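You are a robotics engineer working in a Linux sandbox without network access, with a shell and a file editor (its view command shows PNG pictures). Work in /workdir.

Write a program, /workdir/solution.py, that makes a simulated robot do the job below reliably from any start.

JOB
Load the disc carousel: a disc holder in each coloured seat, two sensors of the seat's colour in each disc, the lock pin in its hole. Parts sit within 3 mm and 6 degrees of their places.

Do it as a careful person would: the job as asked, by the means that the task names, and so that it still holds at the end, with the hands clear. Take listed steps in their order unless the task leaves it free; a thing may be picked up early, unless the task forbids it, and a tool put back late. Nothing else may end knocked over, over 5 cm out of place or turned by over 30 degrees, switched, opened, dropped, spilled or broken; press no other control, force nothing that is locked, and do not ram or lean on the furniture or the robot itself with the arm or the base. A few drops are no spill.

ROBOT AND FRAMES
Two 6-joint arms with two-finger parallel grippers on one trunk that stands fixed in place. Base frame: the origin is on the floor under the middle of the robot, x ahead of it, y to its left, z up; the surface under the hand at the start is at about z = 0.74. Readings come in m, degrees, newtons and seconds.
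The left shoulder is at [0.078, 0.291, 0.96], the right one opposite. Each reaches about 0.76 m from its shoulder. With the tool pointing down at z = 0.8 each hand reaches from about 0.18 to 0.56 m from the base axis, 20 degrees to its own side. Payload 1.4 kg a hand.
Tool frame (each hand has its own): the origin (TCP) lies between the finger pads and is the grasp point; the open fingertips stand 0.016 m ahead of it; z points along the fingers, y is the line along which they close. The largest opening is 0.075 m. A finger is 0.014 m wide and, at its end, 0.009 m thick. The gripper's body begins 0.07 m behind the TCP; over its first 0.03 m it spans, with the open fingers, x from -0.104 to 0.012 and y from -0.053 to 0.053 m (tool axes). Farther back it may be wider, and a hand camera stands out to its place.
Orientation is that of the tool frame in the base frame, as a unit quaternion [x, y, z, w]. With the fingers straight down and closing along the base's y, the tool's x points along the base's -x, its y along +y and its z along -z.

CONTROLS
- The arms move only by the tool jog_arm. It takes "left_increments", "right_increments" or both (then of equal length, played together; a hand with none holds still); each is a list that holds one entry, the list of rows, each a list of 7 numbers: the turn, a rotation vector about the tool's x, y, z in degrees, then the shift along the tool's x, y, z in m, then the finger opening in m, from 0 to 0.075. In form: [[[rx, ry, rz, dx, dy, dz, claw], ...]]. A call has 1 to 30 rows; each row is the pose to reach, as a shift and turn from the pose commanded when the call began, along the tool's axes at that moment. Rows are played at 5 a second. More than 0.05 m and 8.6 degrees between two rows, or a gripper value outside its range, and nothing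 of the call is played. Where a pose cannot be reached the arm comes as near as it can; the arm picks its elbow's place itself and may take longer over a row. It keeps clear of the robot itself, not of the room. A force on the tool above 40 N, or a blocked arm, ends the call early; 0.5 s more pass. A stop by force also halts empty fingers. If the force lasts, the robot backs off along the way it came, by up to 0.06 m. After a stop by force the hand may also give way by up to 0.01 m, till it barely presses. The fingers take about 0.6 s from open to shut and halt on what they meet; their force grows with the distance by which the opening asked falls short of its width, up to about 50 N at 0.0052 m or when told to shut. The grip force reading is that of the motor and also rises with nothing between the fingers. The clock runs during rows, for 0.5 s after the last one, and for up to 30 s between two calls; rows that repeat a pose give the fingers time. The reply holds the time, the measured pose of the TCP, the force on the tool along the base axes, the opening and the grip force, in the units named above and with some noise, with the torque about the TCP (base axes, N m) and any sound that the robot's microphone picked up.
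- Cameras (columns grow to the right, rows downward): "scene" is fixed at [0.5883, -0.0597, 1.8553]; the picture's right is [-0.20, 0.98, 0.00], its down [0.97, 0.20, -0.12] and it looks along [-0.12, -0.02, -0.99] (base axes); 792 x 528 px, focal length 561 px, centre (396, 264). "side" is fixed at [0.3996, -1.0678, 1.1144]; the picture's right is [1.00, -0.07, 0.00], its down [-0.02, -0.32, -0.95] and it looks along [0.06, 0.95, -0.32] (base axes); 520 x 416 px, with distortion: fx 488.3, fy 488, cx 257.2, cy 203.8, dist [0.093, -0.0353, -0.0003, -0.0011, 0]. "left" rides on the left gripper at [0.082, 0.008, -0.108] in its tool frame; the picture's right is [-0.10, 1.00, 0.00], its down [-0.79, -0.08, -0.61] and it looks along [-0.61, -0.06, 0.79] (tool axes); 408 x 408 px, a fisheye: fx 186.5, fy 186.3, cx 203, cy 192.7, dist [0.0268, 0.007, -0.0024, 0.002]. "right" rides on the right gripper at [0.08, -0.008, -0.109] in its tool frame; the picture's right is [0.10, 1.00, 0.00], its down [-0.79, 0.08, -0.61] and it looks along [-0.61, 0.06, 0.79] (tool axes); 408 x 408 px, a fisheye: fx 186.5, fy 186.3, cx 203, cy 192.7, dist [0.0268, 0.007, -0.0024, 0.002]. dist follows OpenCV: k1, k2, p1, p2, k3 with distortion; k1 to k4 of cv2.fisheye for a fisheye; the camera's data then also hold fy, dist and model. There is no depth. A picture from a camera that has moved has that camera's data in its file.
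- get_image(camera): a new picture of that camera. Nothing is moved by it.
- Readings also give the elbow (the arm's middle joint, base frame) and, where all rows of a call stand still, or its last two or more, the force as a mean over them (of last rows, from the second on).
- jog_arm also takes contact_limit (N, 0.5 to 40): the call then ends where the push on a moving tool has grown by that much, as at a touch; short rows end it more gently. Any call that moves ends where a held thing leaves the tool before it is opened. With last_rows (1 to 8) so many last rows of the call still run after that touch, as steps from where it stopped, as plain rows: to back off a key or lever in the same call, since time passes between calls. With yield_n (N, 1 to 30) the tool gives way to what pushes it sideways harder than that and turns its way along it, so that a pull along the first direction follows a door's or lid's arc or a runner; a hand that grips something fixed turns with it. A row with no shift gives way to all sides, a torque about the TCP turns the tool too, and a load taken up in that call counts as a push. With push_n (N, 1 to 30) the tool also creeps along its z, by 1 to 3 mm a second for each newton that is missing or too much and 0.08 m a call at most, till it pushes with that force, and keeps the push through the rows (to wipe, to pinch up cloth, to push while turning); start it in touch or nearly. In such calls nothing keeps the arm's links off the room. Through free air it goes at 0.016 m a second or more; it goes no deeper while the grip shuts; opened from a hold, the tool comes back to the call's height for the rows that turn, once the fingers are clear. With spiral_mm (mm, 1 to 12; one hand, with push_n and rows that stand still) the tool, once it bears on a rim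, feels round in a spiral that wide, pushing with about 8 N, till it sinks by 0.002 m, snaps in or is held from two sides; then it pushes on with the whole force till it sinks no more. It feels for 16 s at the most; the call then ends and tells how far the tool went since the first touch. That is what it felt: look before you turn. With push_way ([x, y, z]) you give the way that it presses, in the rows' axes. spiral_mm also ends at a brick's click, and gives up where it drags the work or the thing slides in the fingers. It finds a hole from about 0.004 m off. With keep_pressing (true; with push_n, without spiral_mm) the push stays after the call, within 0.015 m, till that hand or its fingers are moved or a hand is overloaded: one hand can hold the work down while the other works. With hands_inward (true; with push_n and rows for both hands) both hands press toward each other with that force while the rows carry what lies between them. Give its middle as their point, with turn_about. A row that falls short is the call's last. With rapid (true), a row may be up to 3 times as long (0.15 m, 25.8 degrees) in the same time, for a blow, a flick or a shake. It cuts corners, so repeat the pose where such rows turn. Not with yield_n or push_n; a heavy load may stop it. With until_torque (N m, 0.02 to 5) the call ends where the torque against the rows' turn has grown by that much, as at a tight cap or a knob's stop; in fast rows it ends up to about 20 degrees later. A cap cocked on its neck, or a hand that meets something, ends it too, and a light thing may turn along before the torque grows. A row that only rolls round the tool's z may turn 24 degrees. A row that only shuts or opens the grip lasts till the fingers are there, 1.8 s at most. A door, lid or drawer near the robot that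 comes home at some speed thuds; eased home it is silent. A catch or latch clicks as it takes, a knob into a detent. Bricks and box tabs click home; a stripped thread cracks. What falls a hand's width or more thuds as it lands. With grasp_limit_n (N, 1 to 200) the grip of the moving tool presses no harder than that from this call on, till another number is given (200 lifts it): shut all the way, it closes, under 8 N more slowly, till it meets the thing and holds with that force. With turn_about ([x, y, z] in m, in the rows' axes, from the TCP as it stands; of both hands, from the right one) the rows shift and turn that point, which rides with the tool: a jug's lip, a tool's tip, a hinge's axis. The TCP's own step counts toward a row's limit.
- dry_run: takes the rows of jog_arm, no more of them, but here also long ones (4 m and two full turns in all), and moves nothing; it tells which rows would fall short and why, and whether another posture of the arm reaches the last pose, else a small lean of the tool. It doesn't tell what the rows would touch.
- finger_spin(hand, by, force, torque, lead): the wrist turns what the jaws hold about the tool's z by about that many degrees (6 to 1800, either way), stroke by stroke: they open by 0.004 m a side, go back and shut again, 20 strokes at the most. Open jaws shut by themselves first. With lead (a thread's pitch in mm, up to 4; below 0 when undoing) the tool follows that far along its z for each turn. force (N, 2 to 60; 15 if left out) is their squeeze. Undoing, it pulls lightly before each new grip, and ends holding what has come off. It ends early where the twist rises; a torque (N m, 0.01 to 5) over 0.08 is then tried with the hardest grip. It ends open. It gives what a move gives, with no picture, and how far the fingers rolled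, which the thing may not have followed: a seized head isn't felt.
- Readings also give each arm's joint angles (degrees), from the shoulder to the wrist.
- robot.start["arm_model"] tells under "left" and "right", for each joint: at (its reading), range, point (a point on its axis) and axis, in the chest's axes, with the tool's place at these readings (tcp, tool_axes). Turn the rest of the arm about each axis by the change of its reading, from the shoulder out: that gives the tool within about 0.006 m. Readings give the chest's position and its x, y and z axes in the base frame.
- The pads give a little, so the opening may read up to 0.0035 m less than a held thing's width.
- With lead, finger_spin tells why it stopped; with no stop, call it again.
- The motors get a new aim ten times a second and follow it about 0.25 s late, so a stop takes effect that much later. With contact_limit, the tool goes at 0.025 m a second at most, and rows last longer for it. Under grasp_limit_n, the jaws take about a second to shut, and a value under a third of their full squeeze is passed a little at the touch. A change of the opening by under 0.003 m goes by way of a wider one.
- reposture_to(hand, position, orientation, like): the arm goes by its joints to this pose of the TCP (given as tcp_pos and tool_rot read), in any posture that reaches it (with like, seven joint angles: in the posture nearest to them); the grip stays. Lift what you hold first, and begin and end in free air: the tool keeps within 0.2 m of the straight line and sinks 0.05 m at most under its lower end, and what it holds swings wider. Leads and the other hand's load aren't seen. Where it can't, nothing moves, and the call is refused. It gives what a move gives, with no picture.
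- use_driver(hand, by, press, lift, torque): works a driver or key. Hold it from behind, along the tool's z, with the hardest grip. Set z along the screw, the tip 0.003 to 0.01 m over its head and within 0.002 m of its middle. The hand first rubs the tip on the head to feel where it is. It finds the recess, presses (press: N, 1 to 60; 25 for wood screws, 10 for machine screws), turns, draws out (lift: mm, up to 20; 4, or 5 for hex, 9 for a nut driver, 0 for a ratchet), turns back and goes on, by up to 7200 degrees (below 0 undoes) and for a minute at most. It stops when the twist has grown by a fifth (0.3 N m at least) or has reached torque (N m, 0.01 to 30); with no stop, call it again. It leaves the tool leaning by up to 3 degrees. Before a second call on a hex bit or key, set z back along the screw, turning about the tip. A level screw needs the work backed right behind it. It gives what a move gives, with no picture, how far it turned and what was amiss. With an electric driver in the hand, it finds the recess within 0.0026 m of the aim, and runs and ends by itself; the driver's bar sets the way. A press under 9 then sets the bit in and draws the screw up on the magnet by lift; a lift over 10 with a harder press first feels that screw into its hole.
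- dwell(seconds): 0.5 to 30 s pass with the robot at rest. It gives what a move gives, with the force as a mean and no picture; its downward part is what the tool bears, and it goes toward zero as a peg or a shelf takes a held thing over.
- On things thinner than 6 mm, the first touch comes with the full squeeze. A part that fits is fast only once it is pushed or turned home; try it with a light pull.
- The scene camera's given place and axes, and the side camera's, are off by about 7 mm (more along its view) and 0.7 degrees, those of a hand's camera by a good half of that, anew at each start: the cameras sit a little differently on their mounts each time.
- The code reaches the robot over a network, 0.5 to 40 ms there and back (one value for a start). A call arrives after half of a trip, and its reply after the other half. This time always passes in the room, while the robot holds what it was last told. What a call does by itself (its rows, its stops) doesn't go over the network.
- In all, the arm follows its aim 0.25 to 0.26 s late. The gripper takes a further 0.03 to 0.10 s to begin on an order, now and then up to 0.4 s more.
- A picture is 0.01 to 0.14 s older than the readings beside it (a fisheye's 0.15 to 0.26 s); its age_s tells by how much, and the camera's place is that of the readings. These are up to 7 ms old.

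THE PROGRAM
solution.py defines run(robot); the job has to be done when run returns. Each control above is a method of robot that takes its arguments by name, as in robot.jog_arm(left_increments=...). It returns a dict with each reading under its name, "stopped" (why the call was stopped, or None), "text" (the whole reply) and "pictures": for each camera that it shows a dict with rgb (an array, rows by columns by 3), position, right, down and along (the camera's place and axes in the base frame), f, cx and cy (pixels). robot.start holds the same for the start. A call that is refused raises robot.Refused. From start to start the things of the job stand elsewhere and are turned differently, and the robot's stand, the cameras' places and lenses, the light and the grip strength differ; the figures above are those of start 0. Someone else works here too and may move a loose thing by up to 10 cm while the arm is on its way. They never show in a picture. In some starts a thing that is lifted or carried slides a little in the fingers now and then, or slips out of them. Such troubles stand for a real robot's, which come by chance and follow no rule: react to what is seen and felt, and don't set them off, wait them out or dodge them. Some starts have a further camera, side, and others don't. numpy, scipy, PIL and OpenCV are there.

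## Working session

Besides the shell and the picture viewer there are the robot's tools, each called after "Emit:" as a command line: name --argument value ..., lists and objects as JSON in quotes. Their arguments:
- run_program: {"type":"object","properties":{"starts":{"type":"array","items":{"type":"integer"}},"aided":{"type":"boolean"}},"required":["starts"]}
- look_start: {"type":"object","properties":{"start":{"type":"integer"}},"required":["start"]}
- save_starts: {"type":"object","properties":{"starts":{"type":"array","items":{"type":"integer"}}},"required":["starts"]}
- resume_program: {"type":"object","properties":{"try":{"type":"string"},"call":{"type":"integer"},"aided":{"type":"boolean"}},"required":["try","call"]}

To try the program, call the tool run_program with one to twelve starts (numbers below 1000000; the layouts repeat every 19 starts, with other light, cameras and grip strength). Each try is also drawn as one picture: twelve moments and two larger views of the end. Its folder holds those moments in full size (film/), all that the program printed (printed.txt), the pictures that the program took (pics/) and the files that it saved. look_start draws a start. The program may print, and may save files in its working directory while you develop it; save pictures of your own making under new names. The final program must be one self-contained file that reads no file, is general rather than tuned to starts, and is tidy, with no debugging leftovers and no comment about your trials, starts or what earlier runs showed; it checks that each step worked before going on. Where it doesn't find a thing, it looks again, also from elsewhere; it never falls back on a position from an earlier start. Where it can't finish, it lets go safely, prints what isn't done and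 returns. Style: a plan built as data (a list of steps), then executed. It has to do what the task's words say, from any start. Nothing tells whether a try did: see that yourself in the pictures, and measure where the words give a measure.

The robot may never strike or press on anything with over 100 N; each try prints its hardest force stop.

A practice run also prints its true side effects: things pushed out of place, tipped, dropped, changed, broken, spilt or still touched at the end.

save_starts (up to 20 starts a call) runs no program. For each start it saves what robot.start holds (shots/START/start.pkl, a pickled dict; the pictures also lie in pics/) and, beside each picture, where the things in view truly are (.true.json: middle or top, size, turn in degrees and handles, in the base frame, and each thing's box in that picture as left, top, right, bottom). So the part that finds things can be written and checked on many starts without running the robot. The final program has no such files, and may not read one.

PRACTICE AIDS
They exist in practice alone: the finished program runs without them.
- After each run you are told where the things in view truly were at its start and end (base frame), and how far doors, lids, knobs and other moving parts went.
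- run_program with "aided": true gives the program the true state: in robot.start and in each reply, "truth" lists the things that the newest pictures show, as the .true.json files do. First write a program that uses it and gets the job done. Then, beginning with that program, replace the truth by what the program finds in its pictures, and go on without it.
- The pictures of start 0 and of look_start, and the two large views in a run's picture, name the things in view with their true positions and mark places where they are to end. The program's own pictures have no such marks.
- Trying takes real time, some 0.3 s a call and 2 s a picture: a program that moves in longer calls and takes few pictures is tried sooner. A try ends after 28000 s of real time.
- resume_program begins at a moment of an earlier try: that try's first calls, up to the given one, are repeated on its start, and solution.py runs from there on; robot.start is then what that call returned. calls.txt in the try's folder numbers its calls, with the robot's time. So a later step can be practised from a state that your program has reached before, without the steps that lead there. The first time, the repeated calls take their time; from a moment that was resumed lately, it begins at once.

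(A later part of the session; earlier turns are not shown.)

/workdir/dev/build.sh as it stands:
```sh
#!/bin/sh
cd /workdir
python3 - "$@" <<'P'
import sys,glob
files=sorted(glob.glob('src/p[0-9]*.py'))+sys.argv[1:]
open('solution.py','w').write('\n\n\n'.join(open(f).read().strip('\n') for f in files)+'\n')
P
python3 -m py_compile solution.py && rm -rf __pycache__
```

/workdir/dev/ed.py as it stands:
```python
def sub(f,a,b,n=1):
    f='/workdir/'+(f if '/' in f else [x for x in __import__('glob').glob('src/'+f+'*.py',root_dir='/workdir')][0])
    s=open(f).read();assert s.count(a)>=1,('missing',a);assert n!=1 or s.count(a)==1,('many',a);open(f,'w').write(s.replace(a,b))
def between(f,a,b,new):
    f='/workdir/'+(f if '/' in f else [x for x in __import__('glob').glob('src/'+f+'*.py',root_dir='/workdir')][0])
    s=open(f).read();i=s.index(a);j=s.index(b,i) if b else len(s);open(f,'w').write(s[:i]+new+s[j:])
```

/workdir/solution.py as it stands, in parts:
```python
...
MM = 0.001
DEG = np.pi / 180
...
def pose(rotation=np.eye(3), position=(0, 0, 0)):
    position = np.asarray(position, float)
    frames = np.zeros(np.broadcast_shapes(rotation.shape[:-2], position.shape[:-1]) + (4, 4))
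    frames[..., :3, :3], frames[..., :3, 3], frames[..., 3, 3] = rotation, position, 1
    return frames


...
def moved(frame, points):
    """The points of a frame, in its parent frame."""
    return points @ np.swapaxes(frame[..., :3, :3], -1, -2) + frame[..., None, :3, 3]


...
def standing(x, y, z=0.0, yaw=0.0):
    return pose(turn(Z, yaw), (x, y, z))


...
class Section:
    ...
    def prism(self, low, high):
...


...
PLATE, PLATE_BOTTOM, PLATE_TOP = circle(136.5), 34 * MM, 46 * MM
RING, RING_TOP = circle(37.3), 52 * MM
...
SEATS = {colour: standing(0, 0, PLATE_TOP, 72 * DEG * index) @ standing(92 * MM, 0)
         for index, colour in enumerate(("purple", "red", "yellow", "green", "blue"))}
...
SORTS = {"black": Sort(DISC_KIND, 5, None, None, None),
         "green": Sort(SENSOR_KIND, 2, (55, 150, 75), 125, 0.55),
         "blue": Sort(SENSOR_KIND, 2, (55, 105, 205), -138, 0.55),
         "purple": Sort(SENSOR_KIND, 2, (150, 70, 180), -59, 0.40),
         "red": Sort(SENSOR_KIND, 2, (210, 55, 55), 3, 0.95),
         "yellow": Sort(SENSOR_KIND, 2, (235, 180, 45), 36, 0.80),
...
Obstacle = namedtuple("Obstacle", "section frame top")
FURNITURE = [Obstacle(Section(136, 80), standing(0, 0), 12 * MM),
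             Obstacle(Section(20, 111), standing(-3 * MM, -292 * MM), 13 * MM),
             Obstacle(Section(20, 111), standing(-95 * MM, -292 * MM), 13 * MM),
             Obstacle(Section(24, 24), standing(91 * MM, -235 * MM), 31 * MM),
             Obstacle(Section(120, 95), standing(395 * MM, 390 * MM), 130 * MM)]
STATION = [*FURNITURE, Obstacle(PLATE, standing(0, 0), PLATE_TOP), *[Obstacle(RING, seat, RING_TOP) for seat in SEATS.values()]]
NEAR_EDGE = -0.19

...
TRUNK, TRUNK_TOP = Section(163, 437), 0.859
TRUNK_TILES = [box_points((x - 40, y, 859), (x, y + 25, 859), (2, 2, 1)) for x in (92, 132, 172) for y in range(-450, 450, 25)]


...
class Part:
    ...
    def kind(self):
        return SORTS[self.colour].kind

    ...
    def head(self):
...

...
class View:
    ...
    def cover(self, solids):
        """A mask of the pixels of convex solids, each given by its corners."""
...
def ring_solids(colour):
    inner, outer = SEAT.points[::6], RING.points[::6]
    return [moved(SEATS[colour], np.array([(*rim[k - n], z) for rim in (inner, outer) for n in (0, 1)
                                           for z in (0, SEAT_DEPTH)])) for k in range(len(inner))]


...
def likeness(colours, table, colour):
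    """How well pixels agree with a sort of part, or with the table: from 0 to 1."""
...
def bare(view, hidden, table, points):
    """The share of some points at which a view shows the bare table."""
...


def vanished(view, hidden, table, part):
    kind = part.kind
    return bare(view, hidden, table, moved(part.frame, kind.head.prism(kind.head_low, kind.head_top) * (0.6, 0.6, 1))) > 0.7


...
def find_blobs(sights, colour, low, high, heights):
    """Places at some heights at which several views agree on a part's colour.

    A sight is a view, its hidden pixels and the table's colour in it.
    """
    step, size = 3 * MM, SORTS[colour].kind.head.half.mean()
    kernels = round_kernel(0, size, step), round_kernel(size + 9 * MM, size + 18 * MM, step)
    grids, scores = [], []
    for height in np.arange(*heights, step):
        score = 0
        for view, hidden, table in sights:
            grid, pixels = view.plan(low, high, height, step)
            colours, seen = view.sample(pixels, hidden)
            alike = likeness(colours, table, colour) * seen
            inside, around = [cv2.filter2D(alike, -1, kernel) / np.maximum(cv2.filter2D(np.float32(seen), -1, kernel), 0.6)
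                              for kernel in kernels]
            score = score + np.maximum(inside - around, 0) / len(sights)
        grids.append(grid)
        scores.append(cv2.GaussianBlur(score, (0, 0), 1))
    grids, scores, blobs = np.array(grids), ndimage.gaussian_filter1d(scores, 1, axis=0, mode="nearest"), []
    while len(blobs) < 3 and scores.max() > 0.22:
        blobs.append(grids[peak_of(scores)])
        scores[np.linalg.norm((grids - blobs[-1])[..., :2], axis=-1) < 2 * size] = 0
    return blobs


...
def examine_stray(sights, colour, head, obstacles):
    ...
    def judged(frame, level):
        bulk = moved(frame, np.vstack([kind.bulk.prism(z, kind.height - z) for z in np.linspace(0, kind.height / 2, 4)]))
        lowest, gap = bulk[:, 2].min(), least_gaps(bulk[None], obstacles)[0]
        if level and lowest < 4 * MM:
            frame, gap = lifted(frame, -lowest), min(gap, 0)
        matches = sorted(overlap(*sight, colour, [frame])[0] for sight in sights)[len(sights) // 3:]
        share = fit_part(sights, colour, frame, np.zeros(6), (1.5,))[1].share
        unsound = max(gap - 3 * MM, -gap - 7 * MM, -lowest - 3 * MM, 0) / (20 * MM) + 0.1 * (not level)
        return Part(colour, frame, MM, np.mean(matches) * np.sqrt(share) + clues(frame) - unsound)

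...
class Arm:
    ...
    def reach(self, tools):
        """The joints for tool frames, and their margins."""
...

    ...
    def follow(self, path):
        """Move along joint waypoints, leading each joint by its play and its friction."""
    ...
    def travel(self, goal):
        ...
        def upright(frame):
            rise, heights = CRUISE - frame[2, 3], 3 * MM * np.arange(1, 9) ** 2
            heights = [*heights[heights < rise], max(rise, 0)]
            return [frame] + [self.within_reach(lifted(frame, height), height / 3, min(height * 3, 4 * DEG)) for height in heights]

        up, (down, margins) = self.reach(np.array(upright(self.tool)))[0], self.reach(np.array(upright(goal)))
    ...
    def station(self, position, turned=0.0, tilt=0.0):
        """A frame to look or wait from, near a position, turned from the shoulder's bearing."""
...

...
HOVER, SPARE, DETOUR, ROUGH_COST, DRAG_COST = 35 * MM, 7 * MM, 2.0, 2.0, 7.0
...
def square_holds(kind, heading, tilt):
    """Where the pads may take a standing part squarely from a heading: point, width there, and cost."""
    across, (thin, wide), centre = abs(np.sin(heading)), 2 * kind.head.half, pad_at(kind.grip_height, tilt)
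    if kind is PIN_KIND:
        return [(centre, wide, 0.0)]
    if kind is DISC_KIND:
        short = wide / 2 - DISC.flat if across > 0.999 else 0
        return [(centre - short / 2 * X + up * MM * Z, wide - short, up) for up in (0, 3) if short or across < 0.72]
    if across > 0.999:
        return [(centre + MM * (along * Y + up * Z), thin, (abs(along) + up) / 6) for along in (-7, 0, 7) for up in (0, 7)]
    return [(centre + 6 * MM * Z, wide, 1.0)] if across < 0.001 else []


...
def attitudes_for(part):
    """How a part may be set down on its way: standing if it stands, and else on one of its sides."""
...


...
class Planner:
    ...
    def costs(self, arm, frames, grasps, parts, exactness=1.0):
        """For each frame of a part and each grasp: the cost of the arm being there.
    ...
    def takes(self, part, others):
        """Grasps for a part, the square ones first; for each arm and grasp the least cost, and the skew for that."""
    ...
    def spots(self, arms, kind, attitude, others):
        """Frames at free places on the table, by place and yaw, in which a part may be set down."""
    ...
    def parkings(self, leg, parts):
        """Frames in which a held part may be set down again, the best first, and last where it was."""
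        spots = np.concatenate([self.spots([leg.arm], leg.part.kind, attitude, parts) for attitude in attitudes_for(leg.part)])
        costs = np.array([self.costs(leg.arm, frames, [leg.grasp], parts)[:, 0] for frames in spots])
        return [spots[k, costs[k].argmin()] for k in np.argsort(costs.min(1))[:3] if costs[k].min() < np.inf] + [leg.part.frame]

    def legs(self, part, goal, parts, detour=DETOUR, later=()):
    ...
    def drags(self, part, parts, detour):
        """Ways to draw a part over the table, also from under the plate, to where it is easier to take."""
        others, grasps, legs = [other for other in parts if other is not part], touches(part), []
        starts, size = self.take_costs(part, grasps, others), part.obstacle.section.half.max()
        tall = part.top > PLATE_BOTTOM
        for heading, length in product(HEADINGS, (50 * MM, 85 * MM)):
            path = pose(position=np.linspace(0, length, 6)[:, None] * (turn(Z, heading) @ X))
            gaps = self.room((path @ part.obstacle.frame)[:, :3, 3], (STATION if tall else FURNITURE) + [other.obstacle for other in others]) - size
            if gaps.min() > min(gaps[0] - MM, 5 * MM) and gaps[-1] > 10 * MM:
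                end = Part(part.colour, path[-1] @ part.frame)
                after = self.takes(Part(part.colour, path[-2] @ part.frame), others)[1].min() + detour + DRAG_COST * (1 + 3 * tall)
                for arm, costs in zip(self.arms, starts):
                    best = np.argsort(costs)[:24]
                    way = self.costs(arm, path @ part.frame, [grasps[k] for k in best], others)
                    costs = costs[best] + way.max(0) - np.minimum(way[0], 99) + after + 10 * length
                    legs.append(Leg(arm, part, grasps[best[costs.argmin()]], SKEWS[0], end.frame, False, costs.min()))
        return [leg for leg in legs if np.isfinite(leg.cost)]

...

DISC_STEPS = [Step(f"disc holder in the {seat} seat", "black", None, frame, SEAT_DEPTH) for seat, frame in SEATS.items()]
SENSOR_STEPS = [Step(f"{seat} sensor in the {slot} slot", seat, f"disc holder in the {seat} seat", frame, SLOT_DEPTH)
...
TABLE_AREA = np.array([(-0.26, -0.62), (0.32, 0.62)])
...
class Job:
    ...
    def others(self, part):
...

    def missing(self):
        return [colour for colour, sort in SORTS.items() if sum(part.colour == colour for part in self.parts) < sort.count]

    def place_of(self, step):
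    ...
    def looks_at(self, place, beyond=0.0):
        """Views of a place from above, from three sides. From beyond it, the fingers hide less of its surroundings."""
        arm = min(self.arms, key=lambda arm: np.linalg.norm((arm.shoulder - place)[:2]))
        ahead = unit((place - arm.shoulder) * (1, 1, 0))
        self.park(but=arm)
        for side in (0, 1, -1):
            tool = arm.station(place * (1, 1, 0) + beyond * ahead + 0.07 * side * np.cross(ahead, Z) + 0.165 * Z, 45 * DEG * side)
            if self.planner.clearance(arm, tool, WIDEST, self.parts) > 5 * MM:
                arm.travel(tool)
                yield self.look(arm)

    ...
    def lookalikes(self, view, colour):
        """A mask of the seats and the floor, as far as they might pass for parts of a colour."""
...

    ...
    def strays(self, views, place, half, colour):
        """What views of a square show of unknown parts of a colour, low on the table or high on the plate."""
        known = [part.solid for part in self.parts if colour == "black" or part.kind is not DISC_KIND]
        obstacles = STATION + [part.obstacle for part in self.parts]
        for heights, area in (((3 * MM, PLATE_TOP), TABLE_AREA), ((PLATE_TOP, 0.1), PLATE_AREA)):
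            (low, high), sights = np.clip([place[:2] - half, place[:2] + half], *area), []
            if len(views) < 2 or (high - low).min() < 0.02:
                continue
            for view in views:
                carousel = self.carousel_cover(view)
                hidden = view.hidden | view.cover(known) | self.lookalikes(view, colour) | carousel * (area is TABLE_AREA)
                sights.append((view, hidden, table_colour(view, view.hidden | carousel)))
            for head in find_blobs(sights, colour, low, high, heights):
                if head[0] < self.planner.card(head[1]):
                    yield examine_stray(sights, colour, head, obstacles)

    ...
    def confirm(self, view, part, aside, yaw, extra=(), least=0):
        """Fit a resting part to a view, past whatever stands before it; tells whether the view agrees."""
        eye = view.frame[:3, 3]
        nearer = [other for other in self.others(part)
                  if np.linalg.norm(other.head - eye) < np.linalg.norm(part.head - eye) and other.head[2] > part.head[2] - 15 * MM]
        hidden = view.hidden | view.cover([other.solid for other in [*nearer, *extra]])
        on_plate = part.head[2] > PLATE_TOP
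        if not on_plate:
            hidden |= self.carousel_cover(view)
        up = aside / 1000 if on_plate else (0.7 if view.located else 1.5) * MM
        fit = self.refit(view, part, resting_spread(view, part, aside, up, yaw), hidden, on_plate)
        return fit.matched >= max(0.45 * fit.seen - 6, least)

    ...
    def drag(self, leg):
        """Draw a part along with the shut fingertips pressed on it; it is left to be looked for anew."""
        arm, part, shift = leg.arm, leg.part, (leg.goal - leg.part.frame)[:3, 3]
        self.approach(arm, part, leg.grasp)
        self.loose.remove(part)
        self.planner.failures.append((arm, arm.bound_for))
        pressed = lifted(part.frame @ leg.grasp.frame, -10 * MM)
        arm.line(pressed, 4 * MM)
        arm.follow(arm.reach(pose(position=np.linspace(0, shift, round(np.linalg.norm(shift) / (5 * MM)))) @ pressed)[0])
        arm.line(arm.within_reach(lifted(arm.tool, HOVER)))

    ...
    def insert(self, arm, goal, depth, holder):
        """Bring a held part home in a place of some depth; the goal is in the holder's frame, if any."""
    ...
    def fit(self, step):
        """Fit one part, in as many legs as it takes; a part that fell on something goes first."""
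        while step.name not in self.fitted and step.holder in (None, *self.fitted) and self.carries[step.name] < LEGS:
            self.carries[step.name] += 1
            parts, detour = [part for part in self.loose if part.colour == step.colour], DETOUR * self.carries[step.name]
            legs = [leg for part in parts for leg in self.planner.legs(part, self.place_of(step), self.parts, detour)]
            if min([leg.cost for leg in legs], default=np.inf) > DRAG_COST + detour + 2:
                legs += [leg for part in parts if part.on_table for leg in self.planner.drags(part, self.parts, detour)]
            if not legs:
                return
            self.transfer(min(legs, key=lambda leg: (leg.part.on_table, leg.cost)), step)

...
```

```bash
cd /workdir; cat > tmp/e.py <<'E'
import sys;sys.path.insert(0,'dev')
from ed import *
sub('p1','''STATION = [*FURNITURE, Obstacle(PLATE, standing(0, 0), PLATE_TOP), *[Obstacle(RING, seat, RING_TOP) for seat in SEATS.values()]]''',
'''STATION = [*FURNITURE, Obstacle(PLATE, standing(0, 0), PLATE_TOP),
           *[Obstacle(RING, seat, RING_TOP) for seat in SEATS.values()]]''')
sub('p1','''(2, 2, 1)) for x in (92, 132, 172) for y''','''(2, 2, 1))
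               for x in (92, 132, 172) for y''')
sub('p2','''    kind = part.kind
    return bare(view, hidden, table, moved(part.frame, kind.head.prism(kind.head_low, kind.head_top) * (0.6, 0.6, 1))) > 0.7
''','''    """Whether a view shows the bare table where a part's head should be."""
    core = part.kind.head.prism(part.kind.head_low, part.kind.head_top) * (0.6, 0.6, 1)
    return bare(view, hidden, table, moved(part.frame, core)) > 0.7
''')
sub('p2','''            alike = likeness(colours, table, colour) * seen
            inside, around = [cv2.filter2D(alike, -1, kernel) / np.maximum(cv2.filter2D(np.float32(seen), -1, kernel), 0.6)
''','''            alike, seen = likeness(colours, table, colour) * seen, np.float32(seen)
            inside, around = [cv2.filter2D(alike, -1, kernel) / np.maximum(cv2.filter2D(seen, -1, kernel), 0.6)
''')
sub('p2','''        bulk = moved(frame, np.vstack([kind.bulk.prism(z, kind.height - z) for z in np.linspace(0, kind.height / 2, 4)]))
''','''        rims = [kind.bulk.prism(z, kind.height - z) for z in np.linspace(0, kind.height / 2, 4)]
        bulk = moved(frame, np.vstack(rims))
''')
sub('p3','''min(height * 3, 4 * DEG)) for height in heights]''','''min(height * 3, 4 * DEG))
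                              for height in heights]''')
sub('p4','''(abs(along) + up) / 6) for along in (-7, 0, 7) for up in (0, 7)]''','''(abs(along) + up) / 6)
                for along in (-7, 0, 7) for up in (0, 7)]''')
sub('p4','''        spots = np.concatenate([self.spots([leg.arm], leg.part.kind, attitude, parts) for attitude in attitudes_for(leg.part)])
''','''        spots = np.concatenate([self.spots([leg.arm], leg.part.kind, attitude, parts)
                                for attitude in attitudes_for(leg.part)])
''')
sub('p4','''        return [spots[k, costs[k].argmin()] for k in np.argsort(costs.min(1))[:3] if costs[k].min() < np.inf] + [leg.part.frame]
''','''        best = [spots[k, costs[k].argmin()] for k in np.argsort(costs.min(1))[:3] if costs[k].min() < np.inf]
        return best + [leg.part.frame]
''')
sub('p4','''        tall = part.top > PLATE_BOTTOM
''','''        tall = part.top > PLATE_BOTTOM
        obstacles = (STATION if tall else FURNITURE) + [other.obstacle for other in others]
''')
sub('p4','''(STATION if tall else FURNITURE) + [other.obstacle for other in others]) - size''','''obstacles) - size''')
sub('p4','''                after = self.takes(Part(part.colour, path[-2] @ part.frame), others)[1].min() + detour + DRAG_COST * (1 + 3 * tall)
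''','''                onward = self.takes(Part(part.colour, path[-2] @ part.frame), others)[1].min()
                after = onward + detour + DRAG_COST * (1 + 3 * tall)
''')
sub('p5','''SEAT_DEPTH) for seat, frame in SEATS.items()]''','''SEAT_DEPTH)
              for seat, frame in SEATS.items()]''')
sub('p5','''        return [colour for colour, sort in SORTS.items() if sum(part.colour == colour for part in self.parts) < sort.count]
''','''        known = Counter(part.colour for part in self.parts)
        return [colour for colour, sort in SORTS.items() if known[colour] < sort.count]
''')
sub('p5','''            tool = arm.station(place * (1, 1, 0) + beyond * ahead + 0.07 * side * np.cross(ahead, Z) + 0.165 * Z, 45 * DEG * side)
''','''            position = place * (1, 1, 0) + beyond * ahead + 0.07 * side * np.cross(ahead, Z) + 0.165 * Z
            tool = arm.station(position, 45 * DEG * side)
''')
sub('p5','''                hidden = view.hidden | view.cover(known) | self.lookalikes(view, colour) | carousel * (area is TABLE_AREA)
''','''                hidden = view.hidden | view.cover(known) | self.lookalikes(view, colour)
                hidden |= carousel * (area is TABLE_AREA)
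''')
sub('p5','''        nearer = [other for other in self.others(part)
                  if np.linalg.norm(other.head - eye) < np.linalg.norm(part.head - eye) and other.head[2] > part.head[2] - 15 * MM]
''','''        nearer = [other for other in self.others(part) if other.head[2] > part.head[2] - 15 * MM
                  and np.linalg.norm(other.head - eye) < np.linalg.norm(part.head - eye)]
''')
sub('p5','''        arm.follow(arm.reach(pose(position=np.linspace(0, shift, round(np.linalg.norm(shift) / (5 * MM)))) @ pressed)[0])
''','''        shifts = np.linspace(0, shift, round(np.linalg.norm(shift) / (5 * MM)))
        arm.follow(arm.reach(pose(position=shifts) @ pressed)[0])
''')
sub('p5','''            parts, detour = [part for part in self.loose if part.colour == step.colour], DETOUR * self.carries[step.name]
''','''            parts = [part for part in self.loose if part.colour == step.colour]
            detour = DETOUR * self.carries[step.name]
''')
E
python3 tmp/e.py; sh dev/build.sh; python3 dev/unused.py; sh dev/build.sh dev/wrap.py; tail -5 solution.py; python3 - <<'E'
import numpy as np
a=np.zeros((2,2),np.uint8);b=np.ones((2,2),np.uint8);a|=b*True;print(a,a.dtype)
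E
```

```text
unused []
long []
    try: _run(Logged(robot))
    except Exception: print(traceback.format_exc(limit=-4))
    finally:
        finish()
        print('real',round(time.time()-t),'in calls',round(sum(l[3] for l in LOG)),'calls',len(LOG))
[[1 1]
 [1 1]] uint8
```

Emit:
run_program --starts '[54,46,71,56,57,58,59,60,61,62,67,72]' --aided false

```text
start 54: the program ran to its end; ended at 1712 s after 1097 calls; force stops 0; side effects: none; picture: runs/038_start54/film.png
truly, at the start (base frame, m): disc holder middle [0.277, 0.177, 0.75], turned -124.0 degrees; green-top sensor middle [0.198, -0.27, 0.758], turned -135.0 degrees; green-top sensor middle [0.395, -0.432, 0.758], turned -178.0 degrees; disc holder middle [0.392, 0.162, 0.75], turned 51.0 degrees; blue-top sensor middle [0.588, -0.354, 0.758], turned -150.0 degrees; blue-top sensor middle [0.372, -0.269, 0.758], turned 150.0 degrees; disc holder middle [0.208, 0.011, 0.75], turned 42.0 degrees; purple-top sensor middle [0.441, -0.5, 0.758], turned -145.0 degrees; purple-top sensor middle [0.508, -0.555, 0.758], turned -104.0 degrees; disc holder middle [0.44, 0.056, 0.75], turned 1.0 degrees; red-top sensor middle [0.188, -0.511, 0.758], turned 97.0 degrees; red-top sensor middle [0.284, -0.341, 0.758], turned 37.0 degrees; disc holder middle [0.288, 0.312, 0.75], turned -3.0 degrees; yellow-top sensor middle [0.171, -0.384, 0.758], turned 64.0 degrees; yellow-top sensor middle [0.434, -0.292, 0.758], turned 13.0 degrees; lock pin middle [0.276, -0.604, 0.763], turned 55.0 degrees
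truly, at the end (base frame, m): disc holder middle [0.357, -0.033, 0.796], turned 162.0 degrees; green-top sensor middle [0.244, -0.181, 0.815], turned -55.0 degrees; green-top sensor middle [0.265, -0.166, 0.815], turned 125.0 degrees; disc holder middle [0.256, -0.173, 0.796], turned -54.0 degrees; blue-top sensor middle [0.555, -0.346, 0.745], turned -82.0 degrees; blue-top sensor middle [0.354, -0.195, 0.815], turned -163.0 degrees; disc holder middle [0.357, -0.206, 0.796], turned 18.0 degrees; purple-top sensor middle [0.435, -0.121, 0.815], turned -90.0 degrees; purple-top sensor middle [0.41, -0.121, 0.815], turned -90.0 degrees; disc holder middle [0.421, -0.12, 0.796], turned 90.0 degrees; red-top sensor middle [0.355, -0.044, 0.815], turned 162.0 degrees; red-top sensor middle [0.362, -0.019, 0.815], turned 162.0 degrees; disc holder middle [0.258, -0.066, 0.796], turned -125.0 degrees; yellow-top sensor middle [0.246, -0.058, 0.815], turned 54.0 degrees; yellow-top sensor middle [0.267, -0.072, 0.815], turned 55.0 degrees; lock pin middle [0.214, -0.12, 0.785], turned -3.0 degrees
the part isn't where it was
the part isn't where it was
the part isn't where it was
the part isn't where it was
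the part stands otherwise than planned
the part isn't where it was
the part isn't where it was
the part isn't where it was
the part isn't where it was
the part isn't where it was
the part isn't where it was
the part isn't where it was
the right arm was stopped: out of reach
the part doesn't go in
the part doesn't sit in its place
Not done: blue sensor in the outer slot
real 1866 in calls 1687 calls 1098

start 46: the program ran to its end; ended at 1055 s after 741 calls; force stops 0; side effects: none; picture: runs/038_start46/film.png
truly, at the start (base frame, m): disc holder middle [0.247, 0.044, 0.75], turned 167.0 degrees; green-top sensor middle [0.223, -0.305, 0.758], turned 80.0 degrees; green-top sensor middle [0.266, -0.222, 0.758], turned -15.0 degrees; disc holder middle [0.239, 0.202, 0.75], turned -82.0 degrees; blue-top sensor middle [0.525, -0.287, 0.758], turned -88.0 degrees; blue-top sensor middle [0.539, -0.399, 0.758], turned 160.0 degrees; disc holder middle [0.349, 0.119, 0.75], turned -58.0 degrees; purple-top sensor middle [0.428, -0.223, 0.758], turned -11.0 degrees; purple-top sensor middle [0.49, -0.198, 0.758], turned -16.0 degrees; disc holder middle [0.502, 0.2, 0.75], turned -119.0 degrees; red-top sensor middle [0.199, -0.108, 0.758], turned -59.0 degrees; red-top sensor middle [0.427, -0.584, 0.758], turned 114.0 degrees; disc holder middle [0.438, 0.352, 0.75], turned 129.0 degrees; yellow-top sensor middle [0.519, -0.005, 0.758], turned 54.0 degrees; yellow-top sensor middle [0.244, -0.414, 0.758], turned 115.0 degrees; lock pin middle [0.221, -0.243, 0.763], turned -179.0 degrees
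truly, at the end (base frame, m): disc holder middle [0.407, -0.156, 0.796], turned 18.0 degrees; green-top sensor middle [0.296, -0.134, 0.816], turned 134.0 degrees; green-top sensor middle [0.314, -0.116, 0.817], turned 134.0 degrees; disc holder middle [0.47, -0.069, 0.796], turned 89.0 degrees; blue-top sensor middle [0.404, -0.145, 0.815], turned -162.0 degrees; blue-top sensor middle [0.412, -0.169, 0.815], turned -161.0 degrees; disc holder middle [0.307, -0.123, 0.797], turned -46.0 degrees; purple-top sensor middle [0.485, -0.069, 0.815], turned -91.0 degrees; purple-top sensor middle [0.459, -0.069, 0.815], turned 89.0 degrees; disc holder middle [0.306, -0.017, 0.796], turned -126.0 degrees; red-top sensor middle [0.412, 0.03, 0.815], turned -19.0 degrees; red-top sensor middle [0.404, 0.006, 0.815], turned 162.0 degrees; disc holder middle [0.407, 0.016, 0.796], turned 162.0 degrees; yellow-top sensor middle [0.294, -0.008, 0.815], turned -125.0 degrees; yellow-top sensor middle [0.316, -0.023, 0.815], turned 54.0 degrees; lock pin middle [0.264, -0.07, 0.785], turned -89.0 degrees
The carousel is loaded and locked.
real 1147 in calls 1070 calls 742

start 71: the program ran to its end; ended at 1026 s after 721 calls; force stops 0; side effects: none; picture: runs/038_start71/film.png
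truly, at the start (base frame, m): disc holder middle [0.308, 0.1, 0.75], turned -179.0 degrees; green-top sensor middle [0.361, -0.468, 0.758], turned 125.0 degrees; green-top sensor middle [0.604, -0.355, 0.758], turned 59.0 degrees; disc holder middle [0.569, 0.095, 0.75], turned -28.0 degrees; blue-top sensor middle [0.499, -0.164, 0.758], turned 13.0 degrees; blue-top sensor middle [0.586, -0.126, 0.758], turned 4.0 degrees; disc holder middle [0.458, 0.442, 0.75], turned 19.0 degrees; purple-top sensor middle [0.274, -0.195, 0.758], turned -165.0 degrees; purple-top sensor middle [0.456, -0.373, 0.758], turned 124.0 degrees; disc holder middle [0.397, 0.311, 0.75], turned 48.0 degrees; red-top sensor middle [0.527, -0.363, 0.758], turned 170.0 degrees; red-top sensor middle [0.332, -0.158, 0.758], turned 53.0 degrees; disc holder middle [0.457, 0.15, 0.75], turned 148.0 degrees; yellow-top sensor middle [0.26, -0.026, 0.758], turned -100.0 degrees; yellow-top sensor middle [0.387, -0.178, 0.758], turned 154.0 degrees; lock pin middle [0.28, -0.386, 0.763], turned 130.0 degrees
truly, at the end (base frame, m): disc holder middle [0.356, -0.073, 0.796], turned -55.0 degrees; green-top sensor middle [0.366, -0.067, 0.815], turned -54.0 degrees; green-top sensor middle [0.344, -0.081, 0.815], turned 126.0 degrees; disc holder middle [0.457, -0.106, 0.796], turned 18.0 degrees; blue-top sensor middle [0.454, -0.095, 0.815], turned -162.0 degrees; blue-top sensor middle [0.462, -0.12, 0.815], turned 19.0 degrees; disc holder middle [0.52, -0.02, 0.796], turned 91.0 degrees; purple-top sensor middle [0.509, -0.019, 0.815], turned 90.0 degrees; purple-top sensor middle [0.534, -0.02, 0.815], turned 92.0 degrees; disc holder middle [0.357, 0.034, 0.796], turned -126.0 degrees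; red-top sensor middle [0.454, 0.056, 0.815], turned 163.0 degrees; red-top sensor middle [0.462, 0.081, 0.815], turned 163.0 degrees; disc holder middle [0.457, 0.066, 0.796], turned 162.0 degrees; yellow-top sensor middle [0.366, 0.028, 0.815], turned -125.0 degrees; yellow-top sensor middle [0.346, 0.043, 0.815], turned -125.0 degrees; lock pin middle [0.314, -0.02, 0.785], turned 175.0 degrees
the part isn't where it was
The carousel is loaded and locked.
real 1164 in calls 1111 calls 722

start 56: the program ran to its end; ended at 1033 s after 761 calls; force stops 0; side effects: none; picture: runs/038_start56/film.png
truly, at the start (base frame, m): disc holder middle [0.308, 0.08, 0.75], turned -113.0 degrees; green-top sensor middle [0.217, -0.375, 0.758], turned 10.0 degrees; green-top sensor middle [0.468, -0.481, 0.758], turned -57.0 degrees; disc holder middle [0.428, 0.069, 0.75], turned -135.0 degrees; blue-top sensor middle [0.522, -0.475, 0.758], turned 51.0 degrees; blue-top sensor middle [0.443, -0.27, 0.758], turned -22.0 degrees; disc holder middle [0.216, 0.03, 0.75], turned 177.0 degrees; purple-top sensor middle [0.328, -0.271, 0.758], turned -131.0 degrees; purple-top sensor middle [0.516, -0.404, 0.758], turned -164.0 degrees; disc holder middle [0.348, 0.255, 0.75], turned 77.0 degrees; red-top sensor middle [0.282, -0.263, 0.758], turned -116.0 degrees; red-top sensor middle [0.223, -0.495, 0.758], turned 8.0 degrees; disc holder middle [0.238, 0.19, 0.75], turned 17.0 degrees; yellow-top sensor middle [0.388, -0.649, 0.758], turned -43.0 degrees; yellow-top sensor middle [0.206, -0.235, 0.758], turned -151.0 degrees; lock pin middle [0.528, -0.238, 0.763], turned -117.0 degrees
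truly, at the end (base frame, m): disc holder middle [0.47, -0.12, 0.796], turned 90.0 degrees; green-top sensor middle [0.295, -0.183, 0.815], turned 126.0 degrees; green-top sensor middle [0.317, -0.168, 0.815], turned 126.0 degrees; disc holder middle [0.307, -0.174, 0.796], turned -54.0 degrees; blue-top sensor middle [0.403, -0.195, 0.815], turned -162.0 degrees; blue-top sensor middle [0.413, -0.22, 0.815], turned 19.0 degrees; disc holder middle [0.407, -0.206, 0.796], turned 18.0 degrees; purple-top sensor middle [0.484, -0.121, 0.815], turned -89.0 degrees; purple-top sensor middle [0.459, -0.12, 0.815], turned -90.0 degrees; disc holder middle [0.407, -0.034, 0.796], turned 162.0 degrees; red-top sensor middle [0.412, -0.019, 0.815], turned 162.0 degrees; red-top sensor middle [0.404, -0.044, 0.815], turned -18.0 degrees; disc holder middle [0.307, -0.067, 0.796], turned -124.0 degrees; yellow-top sensor middle [0.316, -0.074, 0.815], turned 57.0 degrees; yellow-top sensor middle [0.295, -0.059, 0.815], turned 56.0 degrees; lock pin middle [0.264, -0.12, 0.785], turned -58.0 degrees
The carousel is loaded and locked.
real 1148 in calls 1085 calls 762

start 57: the program ran to its end; ended at 1084 s after 764 calls; force stops 0; side effects: none; picture: runs/038_start57/film.png
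truly, at the start (base frame, m): disc holder middle [0.4, 0.181, 0.75], turned 104.0 degrees; green-top sensor middle [0.673, -0.194, 0.758], turned -121.0 degrees; green-top sensor middle [0.59, -0.457, 0.758], turned 131.0 degrees; disc holder middle [0.365, 0.068, 0.75], turned -58.0 degrees; blue-top sensor middle [0.652, -0.051, 0.758], turned 102.0 degrees; blue-top sensor middle [0.325, -0.481, 0.758], turned 67.0 degrees; disc holder middle [0.447, 0.285, 0.75], turned -76.0 degrees; purple-top sensor middle [0.431, -0.261, 0.758], turned -131.0 degrees; purple-top sensor middle [0.437, -0.589, 0.758], turned -29.0 degrees; disc holder middle [0.635, 0.057, 0.75], turned 93.0 degrees; red-top sensor middle [0.354, -0.259, 0.758], turned -22.0 degrees; red-top sensor middle [0.335, -0.546, 0.758], turned 58.0 degrees; disc holder middle [0.482, 0.073, 0.75], turned 17.0 degrees; yellow-top sensor middle [0.486, -0.598, 0.758], turned -72.0 degrees; yellow-top sensor middle [0.324, -0.363, 0.758], turned 8.0 degrees; lock pin middle [0.672, -0.33, 0.763], turned -100.0 degrees
truly, at the end (base frame, m): disc holder middle [0.569, -0.12, 0.796], turned 90.0 degrees; green-top sensor middle [0.395, -0.181, 0.815], turned 127.0 degrees; green-top sensor middle [0.414, -0.166, 0.815], turned 126.0 degrees; disc holder middle [0.508, -0.034, 0.796], turned 162.0 degrees; blue-top sensor middle [0.513, -0.22, 0.815], turned 17.0 degrees; blue-top sensor middle [0.504, -0.195, 0.815], turned 19.0 degrees; disc holder middle [0.407, -0.066, 0.796], turned -126.0 degrees; purple-top sensor middle [0.585, -0.119, 0.815], turned 90.0 degrees; purple-top sensor middle [0.558, -0.119, 0.815], turned -90.0 degrees; disc holder middle [0.507, -0.206, 0.796], turned 19.0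 degrees; red-top sensor middle [0.512, -0.02, 0.815], turned -18.0 degrees; red-top sensor middle [0.504, -0.045, 0.815], turned -18.0 degrees; disc holder middle [0.406, -0.173, 0.796], turned -54.0 degrees; yellow-top sensor middle [0.395, -0.057, 0.815], turned 54.0 degrees; yellow-top sensor middle [0.415, -0.073, 0.815], turned 53.0 degrees; lock pin middle [0.364, -0.119, 0.785], turned -101.0 degrees
The carousel is loaded and locked.
real 1185 in calls 1125 calls 765

start 58: the program ran to its end; ended at 1011 s after 724 calls; force stops 0; side effects: none; picture: runs/038_start58/film.png
truly, at the start (base frame, m): disc holder middle [0.222, 0.139, 0.75], turned -22.0 degrees; green-top sensor middle [0.215, 0.043, 0.758], turned 64.0 degrees; green-top sensor middle [0.533, -0.242, 0.758], turned 37.0 degrees; disc holder middle [0.284, 0.264, 0.75], turned 155.0 degrees; blue-top sensor middle [0.404, 0.133, 0.758], turned -76.0 degrees; blue-top sensor middle [0.237, -0.422, 0.758], turned 51.0 degrees; disc holder middle [0.34, 0.151, 0.75], turned 19.0 degrees; purple-top sensor middle [0.237, -0.225, 0.758], turned -161.0 degrees; purple-top sensor middle [0.343, -0.486, 0.758], turned -40.0 degrees; disc holder middle [0.418, 0.393, 0.75], turned 80.0 degrees; red-top sensor middle [0.225, -0.132, 0.758], turned 42.0 degrees; red-top sensor middle [0.484, -0.175, 0.758], turned -108.0 degrees; disc holder middle [0.546, 0.121, 0.75], turned 114.0 degrees; yellow-top sensor middle [0.322, -0.159, 0.758], turned -88.0 degrees; yellow-top sensor middle [0.29, -0.152, 0.758], turned 108.0 degrees; lock pin middle [0.525, -0.14, 0.763], turned -158.0 degrees
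truly, at the end (base frame, m): disc holder middle [0.306, 0.033, 0.796], turned -125.0 degrees; green-top sensor middle [0.294, -0.082, 0.815], turned -54.0 degrees; green-top sensor middle [0.316, -0.065, 0.815], turned -54.0 degrees; disc holder middle [0.469, -0.02, 0.796], turned 90.0 degrees; blue-top sensor middle [0.412, -0.12, 0.815], turned 18.0 degrees; blue-top sensor middle [0.404, -0.096, 0.815], turned 17.0 degrees; disc holder middle [0.407, -0.106, 0.796], turned 18.0 degrees; purple-top sensor middle [0.484, -0.021, 0.815], turned -90.0 degrees; purple-top sensor middle [0.459, -0.019, 0.815], turned 90.0 degrees; disc holder middle [0.407, 0.066, 0.796], turned 162.0 degrees; red-top sensor middle [0.412, 0.08, 0.815], turned 163.0 degrees; red-top sensor middle [0.404, 0.056, 0.815], turned 162.0 degrees; disc holder middle [0.306, -0.073, 0.796], turned -54.0 degrees; yellow-top sensor middle [0.315, 0.028, 0.815], turned 55.0 degrees; yellow-top sensor middle [0.294, 0.043, 0.815], turned -125.0 degrees; lock pin middle [0.264, -0.02, 0.785], turned -142.0 degrees
The carousel is loaded and locked.
real 1149 in calls 1077 calls 725

start 59: the program ran to its end; ended at 1014 s after 724 calls; force stops 0; side effects: none; picture: runs/038_start59/film.png
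truly, at the start (base frame, m): disc holder middle [0.608, 0.066, 0.75], turned -32.0 degrees; green-top sensor middle [0.302, -0.5, 0.758], turned -155.0 degrees; green-top sensor middle [0.278, -0.297, 0.758], turned 38.0 degrees; disc holder middle [0.435, 0.401, 0.75], turned -157.0 degrees; blue-top sensor middle [0.594, -0.292, 0.758], turned -134.0 degrees; blue-top sensor middle [0.467, -0.499, 0.758], turned -170.0 degrees; disc holder middle [0.354, 0.228, 0.75], turned 6.0 degrees; purple-top sensor middle [0.484, -0.314, 0.758], turned 120.0 degrees; purple-top sensor middle [0.503, -0.379, 0.758], turned -176.0 degrees; disc holder middle [0.605, 0.205, 0.75], turned 164.0 degrees; red-top sensor middle [0.522, -0.177, 0.758], turned 143.0 degrees; red-top sensor middle [0.289, -0.445, 0.758], turned 108.0 degrees; disc holder middle [0.473, 0.179, 0.75], turned 102.0 degrees; yellow-top sensor middle [0.619, -0.084, 0.758], turned 163.0 degrees; yellow-top sensor middle [0.273, -0.18, 0.758], turned -57.0 degrees; lock pin middle [0.297, -0.133, 0.763], turned 135.0 degrees
truly, at the end (base frame, m): disc holder middle [0.457, -0.106, 0.796], turned 18.0 degrees; green-top sensor middle [0.365, -0.066, 0.815], turned -54.0 degrees; green-top sensor middle [0.344, -0.082, 0.815], turned 126.0 degrees; disc holder middle [0.357, 0.034, 0.796], turned -126.0 degrees; blue-top sensor middle [0.462, -0.121, 0.815], turned -162.0 degrees; blue-top sensor middle [0.453, -0.096, 0.815], turned -162.0 degrees; disc holder middle [0.356, -0.073, 0.796], turned -54.0 degrees; purple-top sensor middle [0.534, -0.02, 0.815], turned 92.0 degrees; purple-top sensor middle [0.508, -0.021, 0.815], turned -89.0 degrees; disc holder middle [0.52, -0.02, 0.796], turned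 92.0 degrees; red-top sensor middle [0.462, 0.08, 0.815], turned 162.0 degrees; red-top sensor middle [0.455, 0.055, 0.815], turned -18.0 degrees; disc holder middle [0.458, 0.066, 0.796], turned 162.0 degrees; yellow-top sensor middle [0.345, 0.043, 0.815], turned -127.0 degrees; yellow-top sensor middle [0.366, 0.028, 0.815], turned 53.0 degrees; lock pin middle [0.314, -0.02, 0.785], turned 151.0 degrees
the left arm was stopped: stopped in row 8 (left hand): the held thing left the tool; the commanded pose is now the measured one
The carousel is loaded and locked.
real 1106 in calls 1054 calls 725

start 60: the program ran to its end; ended at 1011 s after 735 calls; force stops 0; side effects: none; picture: runs/038_start60/film.png
truly, at the start (base frame, m): disc holder middle [0.228, 0.121, 0.75], turned -164.0 degrees; green-top sensor middle [0.473, -0.239, 0.758], turned 171.0 degrees; green-top sensor middle [0.23, -0.255, 0.758], turned -41.0 degrees; disc holder middle [0.437, 0.27, 0.75], turned 17.0 degrees; blue-top sensor middle [0.321, -0.216, 0.758], turned -37.0 degrees; blue-top sensor middle [0.523, -0.374, 0.758], turned 26.0 degrees; disc holder middle [0.409, 0.12, 0.75], turned -84.0 degrees; purple-top sensor middle [0.467, -0.352, 0.758], turned 29.0 degrees; purple-top sensor middle [0.248, -0.185, 0.758], turned 104.0 degrees; disc holder middle [0.348, 0.315, 0.75], turned -100.0 degrees; red-top sensor middle [0.481, -0.442, 0.758], turned 51.0 degrees; red-top sensor middle [0.221, -0.321, 0.758], turned 54.0 degrees; disc holder middle [0.496, 0.07, 0.75], turned -13.0 degrees; yellow-top sensor middle [0.303, -0.542, 0.758], turned -147.0 degrees; yellow-top sensor middle [0.229, -0.394, 0.758], turned -56.0 degrees; lock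 pin middle [0.424, -0.54, 0.763], turned -150.0 degrees
truly, at the end (base frame, m): disc holder middle [0.47, -0.07, 0.796], turned 91.0 degrees; green-top sensor middle [0.315, -0.116, 0.815], turned -54.0 degrees; green-top sensor middle [0.294, -0.132, 0.815], turned -55.0 degrees; disc holder middle [0.407, 0.016, 0.796], turned 163.0 degrees; blue-top sensor middle [0.413, -0.171, 0.815], turned 18.0 degrees; blue-top sensor middle [0.404, -0.146, 0.815], turned 17.0 degrees; disc holder middle [0.306, -0.018, 0.796], turned -126.0 degrees; purple-top sensor middle [0.484, -0.07, 0.815], turned 91.0 degrees; purple-top sensor middle [0.458, -0.07, 0.815], turned -90.0 degrees; disc holder middle [0.408, -0.156, 0.796], turned 18.0 degrees; red-top sensor middle [0.404, 0.006, 0.815], turned -16.0 degrees; red-top sensor middle [0.411, 0.03, 0.815], turned 163.0 degrees; disc holder middle [0.306, -0.123, 0.796], turned -54.0 degrees; yellow-top sensor middle [0.315, -0.024, 0.815], turned -125.0 degrees; yellow-top sensor middle [0.294, -0.009, 0.815], turned 53.0 degrees; lock pin middle [0.264, -0.07, 0.785], turned -77.0 degrees
The carousel is loaded and locked.
real 1107 in calls 1046 calls 736

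start 61: the program ran to its end; ended at 956 s after 680 calls; force stops 0; side effects: none; picture: runs/038_start61/film.png
truly, at the start (base frame, m): disc holder middle [0.535, -0.109, 0.75], turned 72.0 degrees; green-top sensor middle [0.257, -0.601, 0.758], turned -77.0 degrees; green-top sensor middle [0.46, -0.454, 0.758], turned -81.0 degrees; disc holder middle [0.49, 0.143, 0.75], turned 91.0 degrees; blue-top sensor middle [0.253, -0.283, 0.758], turned -77.0 degrees; blue-top sensor middle [0.444, -0.51, 0.758], turned 53.0 degrees; disc holder middle [0.255, 0.26, 0.75], turned -27.0 degrees; purple-top sensor middle [0.442, -0.596, 0.758], turned 71.0 degrees; purple-top sensor middle [0.476, -0.301, 0.758], turned -152.0 degrees; disc holder middle [0.4, 0.093, 0.75], turned -66.0 degrees; red-top sensor middle [0.537, -0.373, 0.758], turned 53.0 degrees; red-top sensor middle [0.512, -0.477, 0.758], turned -64.0 degrees; disc holder middle [0.53, 0.039, 0.75], turned -127.0 degrees; yellow-top sensor middle [0.209, -0.457, 0.758], turned -125.0 degrees; yellow-top sensor middle [0.216, -0.158, 0.758], turned -79.0 degrees; lock pin middle [0.536, -0.27, 0.763], turned -166.0 degrees
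truly, at the end (base frame, m): disc holder middle [0.407, -0.256, 0.796], turned 19.0 degrees; green-top sensor middle [0.315, -0.216, 0.815], turned 126.0 degrees; green-top sensor middle [0.294, -0.233, 0.815], turned 126.0 degrees; disc holder middle [0.407, -0.084, 0.796], turned 162.0 degrees; blue-top sensor middle [0.412, -0.271, 0.815], turned -160.0 degrees; blue-top sensor middle [0.404, -0.246, 0.815], turned -162.0 degrees; disc holder middle [0.307, -0.117, 0.796], turned -126.0 degrees; purple-top sensor middle [0.459, -0.169, 0.815], turned -89.0 degrees; purple-top sensor middle [0.484, -0.17, 0.815], turned -90.0 degrees; disc holder middle [0.469, -0.17, 0.796], turned 90.0 degrees; red-top sensor middle [0.404, -0.094, 0.815], turned -18.0 degrees; red-top sensor middle [0.412, -0.07, 0.815], turned -18.0 degrees; disc holder middle [0.306, -0.223, 0.796], turned -54.0 degrees; yellow-top sensor middle [0.316, -0.123, 0.815], turned 55.0 degrees; yellow-top sensor middle [0.295, -0.108, 0.815], turned 55.0 degrees; lock pin middle [0.264, -0.17, 0.785], turned -107.0 degrees
the left arm was stopped: stopped in row 9 (left hand): the held thing left the tool; the commanded pose is now the measured one
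The carousel is loaded and locked.
real 1034 in calls 980 calls 681

start 62: the program ran to its end; ended at 974 s after 712 calls; force stops 0; side effects: none; picture: runs/038_start62/film.png
truly, at the start (base frame, m): disc holder middle [0.585, 0.099, 0.75], turned -106.0 degrees; green-top sensor middle [0.333, -0.241, 0.758], turned -55.0 degrees; green-top sensor middle [0.497, -0.494, 0.758], turned -42.0 degrees; disc holder middle [0.569, 0.192, 0.75], turned -56.0 degrees; blue-top sensor middle [0.324, -0.592, 0.758], turned 56.0 degrees; blue-top sensor middle [0.269, -0.354, 0.758], turned -83.0 degrees; disc holder middle [0.263, -0.113, 0.75], turned 112.0 degrees; purple-top sensor middle [0.607, -0.456, 0.758], turned -131.0 degrees; purple-top sensor middle [0.438, -0.589, 0.758], turned 95.0 degrees; disc holder middle [0.443, 0.271, 0.75], turned -83.0 degrees; red-top sensor middle [0.309, -0.006, 0.758], turned -147.0 degrees; red-top sensor middle [0.56, -0.531, 0.758], turned -139.0 degrees; disc holder middle [0.394, 0.037, 0.75], turned 86.0 degrees; yellow-top sensor middle [0.617, -0.103, 0.758], turned 9.0 degrees; yellow-top sensor middle [0.586, -0.273, 0.758], turned -71.0 degrees; lock pin middle [0.576, -0.328, 0.763], turned -22.0 degrees
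truly, at the end (base frame, m): disc holder middle [0.357, -0.174, 0.796], turned -53.0 degrees; green-top sensor middle [0.345, -0.182, 0.815], turned 128.0 degrees; green-top sensor middle [0.366, -0.168, 0.815], turned 128.0 degrees; disc holder middle [0.356, -0.066, 0.796], turned -126.0 degrees; blue-top sensor middle [0.454, -0.195, 0.815], turned -163.0 degrees; blue-top sensor middle [0.462, -0.219, 0.815], turned -162.0 degrees; disc holder middle [0.457, -0.206, 0.796], turned 18.0 degrees; purple-top sensor middle [0.535, -0.12, 0.815], turned -90.0 degrees; purple-top sensor middle [0.509, -0.12, 0.815], turned 89.0 degrees; disc holder middle [0.458, -0.033, 0.796], turned 162.0 degrees; red-top sensor middle [0.455, -0.044, 0.815], turned 162.0 degrees; red-top sensor middle [0.463, -0.019, 0.815], turned -18.0 degrees; disc holder middle [0.52, -0.12, 0.796], turned 90.0 degrees; yellow-top sensor middle [0.345, -0.057, 0.815], turned 54.0 degrees; yellow-top sensor middle [0.366, -0.072, 0.815], turned -126.0 degrees; lock pin middle [0.314, -0.12, 0.785], turned 39.0 degrees
The carousel is loaded and locked.
real 1063 in calls 1000 calls 713

start 67: the program ran to its end; ended at 1183 s after 805 calls; force stops 0; side effects: none; picture: runs/038_start67/film.png
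truly, at the start (base frame, m): disc holder middle [0.352, 0.193, 0.75], turned 72.0 degrees; green-top sensor middle [0.464, -0.377, 0.758], turned 111.0 degrees; green-top sensor middle [0.273, -0.208, 0.758], turned 161.0 degrees; disc holder middle [0.583, 0.167, 0.75], turned -142.0 degrees; blue-top sensor middle [0.524, 0.044, 0.758], turned -71.0 degrees; blue-top sensor middle [0.329, -0.563, 0.758], turned 139.0 degrees; disc holder middle [0.565, -0.112, 0.75], turned 1.0 degrees; purple-top sensor middle [0.229, -0.274, 0.758], turned -150.0 degrees; purple-top sensor middle [0.437, -0.432, 0.758], turned 106.0 degrees; disc holder middle [0.346, 0.305, 0.75], turned -31.0 degrees; red-top sensor middle [0.222, -0.422, 0.758], turned 4.0 degrees; red-top sensor middle [0.561, -0.179, 0.758], turned -159.0 degrees; disc holder middle [0.444, 0.136, 0.75], turned -94.0 degrees; yellow-top sensor middle [0.267, -0.17, 0.758], turned -9.0 degrees; yellow-top sensor middle [0.367, -0.515, 0.758], turned -55.0 degrees; lock pin middle [0.55, -0.279, 0.763], turned 175.0 degrees
truly, at the end (base frame, m): disc holder middle [0.47, -0.07, 0.796], turned 91.0 degrees; green-top sensor middle [0.317, -0.116, 0.815], turned -54.0 degrees; green-top sensor middle [0.296, -0.13, 0.815], turned 126.0 degrees; disc holder middle [0.308, -0.122, 0.796], turned -54.0 degrees; blue-top sensor middle [0.413, -0.169, 0.815], turned 18.0 degrees; blue-top sensor middle [0.404, -0.144, 0.815], turned -161.0 degrees; disc holder middle [0.408, -0.155, 0.796], turned 18.0 degrees; purple-top sensor middle [0.484, -0.07, 0.815], turned 91.0 degrees; purple-top sensor middle [0.459, -0.07, 0.815], turned -89.0 degrees; disc holder middle [0.408, 0.017, 0.796], turned 162.0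 degrees; red-top sensor middle [0.413, 0.031, 0.815], turned 162.0 degrees; red-top sensor middle [0.404, 0.006, 0.815], turned 163.0 degrees; disc holder middle [0.307, -0.016, 0.796], turned -125.0 degrees; yellow-top sensor middle [0.295, -0.007, 0.815], turned 55.0 degrees; yellow-top sensor middle [0.316, -0.023, 0.815], turned 55.0 degrees; lock pin middle [0.264, -0.07, 0.785], turned 175.0 degrees
the part isn't where it was
The carousel is loaded and locked.
real 1267 in calls 1169 calls 806

start 72: the program ran to its end; ended at 1015 s after 747 calls; force stops 0; side effects: none; picture: runs/038_start72/film.png
truly, at the start (base frame, m): disc holder middle [0.311, 0.047, 0.75], turned 41.0 degrees; green-top sensor middle [0.248, -0.244, 0.758], turned 143.0 degrees; green-top sensor middle [0.492, -0.408, 0.758], turned -157.0 degrees; disc holder middle [0.569, 0.16, 0.75], turned -154.0 degrees; blue-top sensor middle [0.445, -0.253, 0.758], turned 175.0 degrees; blue-top sensor middle [0.536, -0.475, 0.758], turned 147.0 degrees; disc holder middle [0.429, 0.101, 0.75], turned 76.0 degrees; purple-top sensor middle [0.603, -0.356, 0.758], turned -174.0 degrees; purple-top sensor middle [0.457, -0.455, 0.758], turned -77.0 degrees; disc holder middle [0.396, 0.267, 0.75], turned 80.0 degrees; red-top sensor middle [0.226, -0.38, 0.758], turned -22.0 degrees; red-top sensor middle [0.318, -0.256, 0.758], turned -30.0 degrees; disc holder middle [0.53, -0.039, 0.75], turned -36.0 degrees; yellow-top sensor middle [0.52, -0.518, 0.758], turned -39.0 degrees; yellow-top sensor middle [0.231, -0.077, 0.758], turned 154.0 degrees; lock pin middle [0.501, -0.236, 0.763], turned 111.0 degrees
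truly, at the end (base frame, m): disc holder middle [0.47, -0.12, 0.796], turned 90.0 degrees; green-top sensor middle [0.295, -0.183, 0.815], turned 126.0 degrees; green-top sensor middle [0.316, -0.168, 0.815], turned -54.0 degrees; disc holder middle [0.306, -0.174, 0.796], turned -54.0 degrees; blue-top sensor middle [0.413, -0.221, 0.815], turned -162.0 degrees; blue-top sensor middle [0.405, -0.196, 0.815], turned -163.0 degrees; disc holder middle [0.306, -0.067, 0.796], turned -125.0 degrees; purple-top sensor middle [0.485, -0.12, 0.815], turned -90.0 degrees; purple-top sensor middle [0.459, -0.121, 0.815], turned 90.0 degrees; disc holder middle [0.407, -0.034, 0.796], turned 163.0 degrees; red-top sensor middle [0.405, -0.044, 0.815], turned -17.0 degrees; red-top sensor middle [0.413, -0.02, 0.815], turned 163.0 degrees; disc holder middle [0.408, -0.206, 0.796], turned 17.0 degrees; yellow-top sensor middle [0.316, -0.073, 0.815], turned 55.0 degrees; yellow-top sensor middle [0.295, -0.058, 0.815], turned 55.0 degrees; lock pin middle [0.264, -0.12, 0.785], turned -145.0 degrees
The carousel is loaded and locked.
real 1131 in calls 1054 calls 748
```

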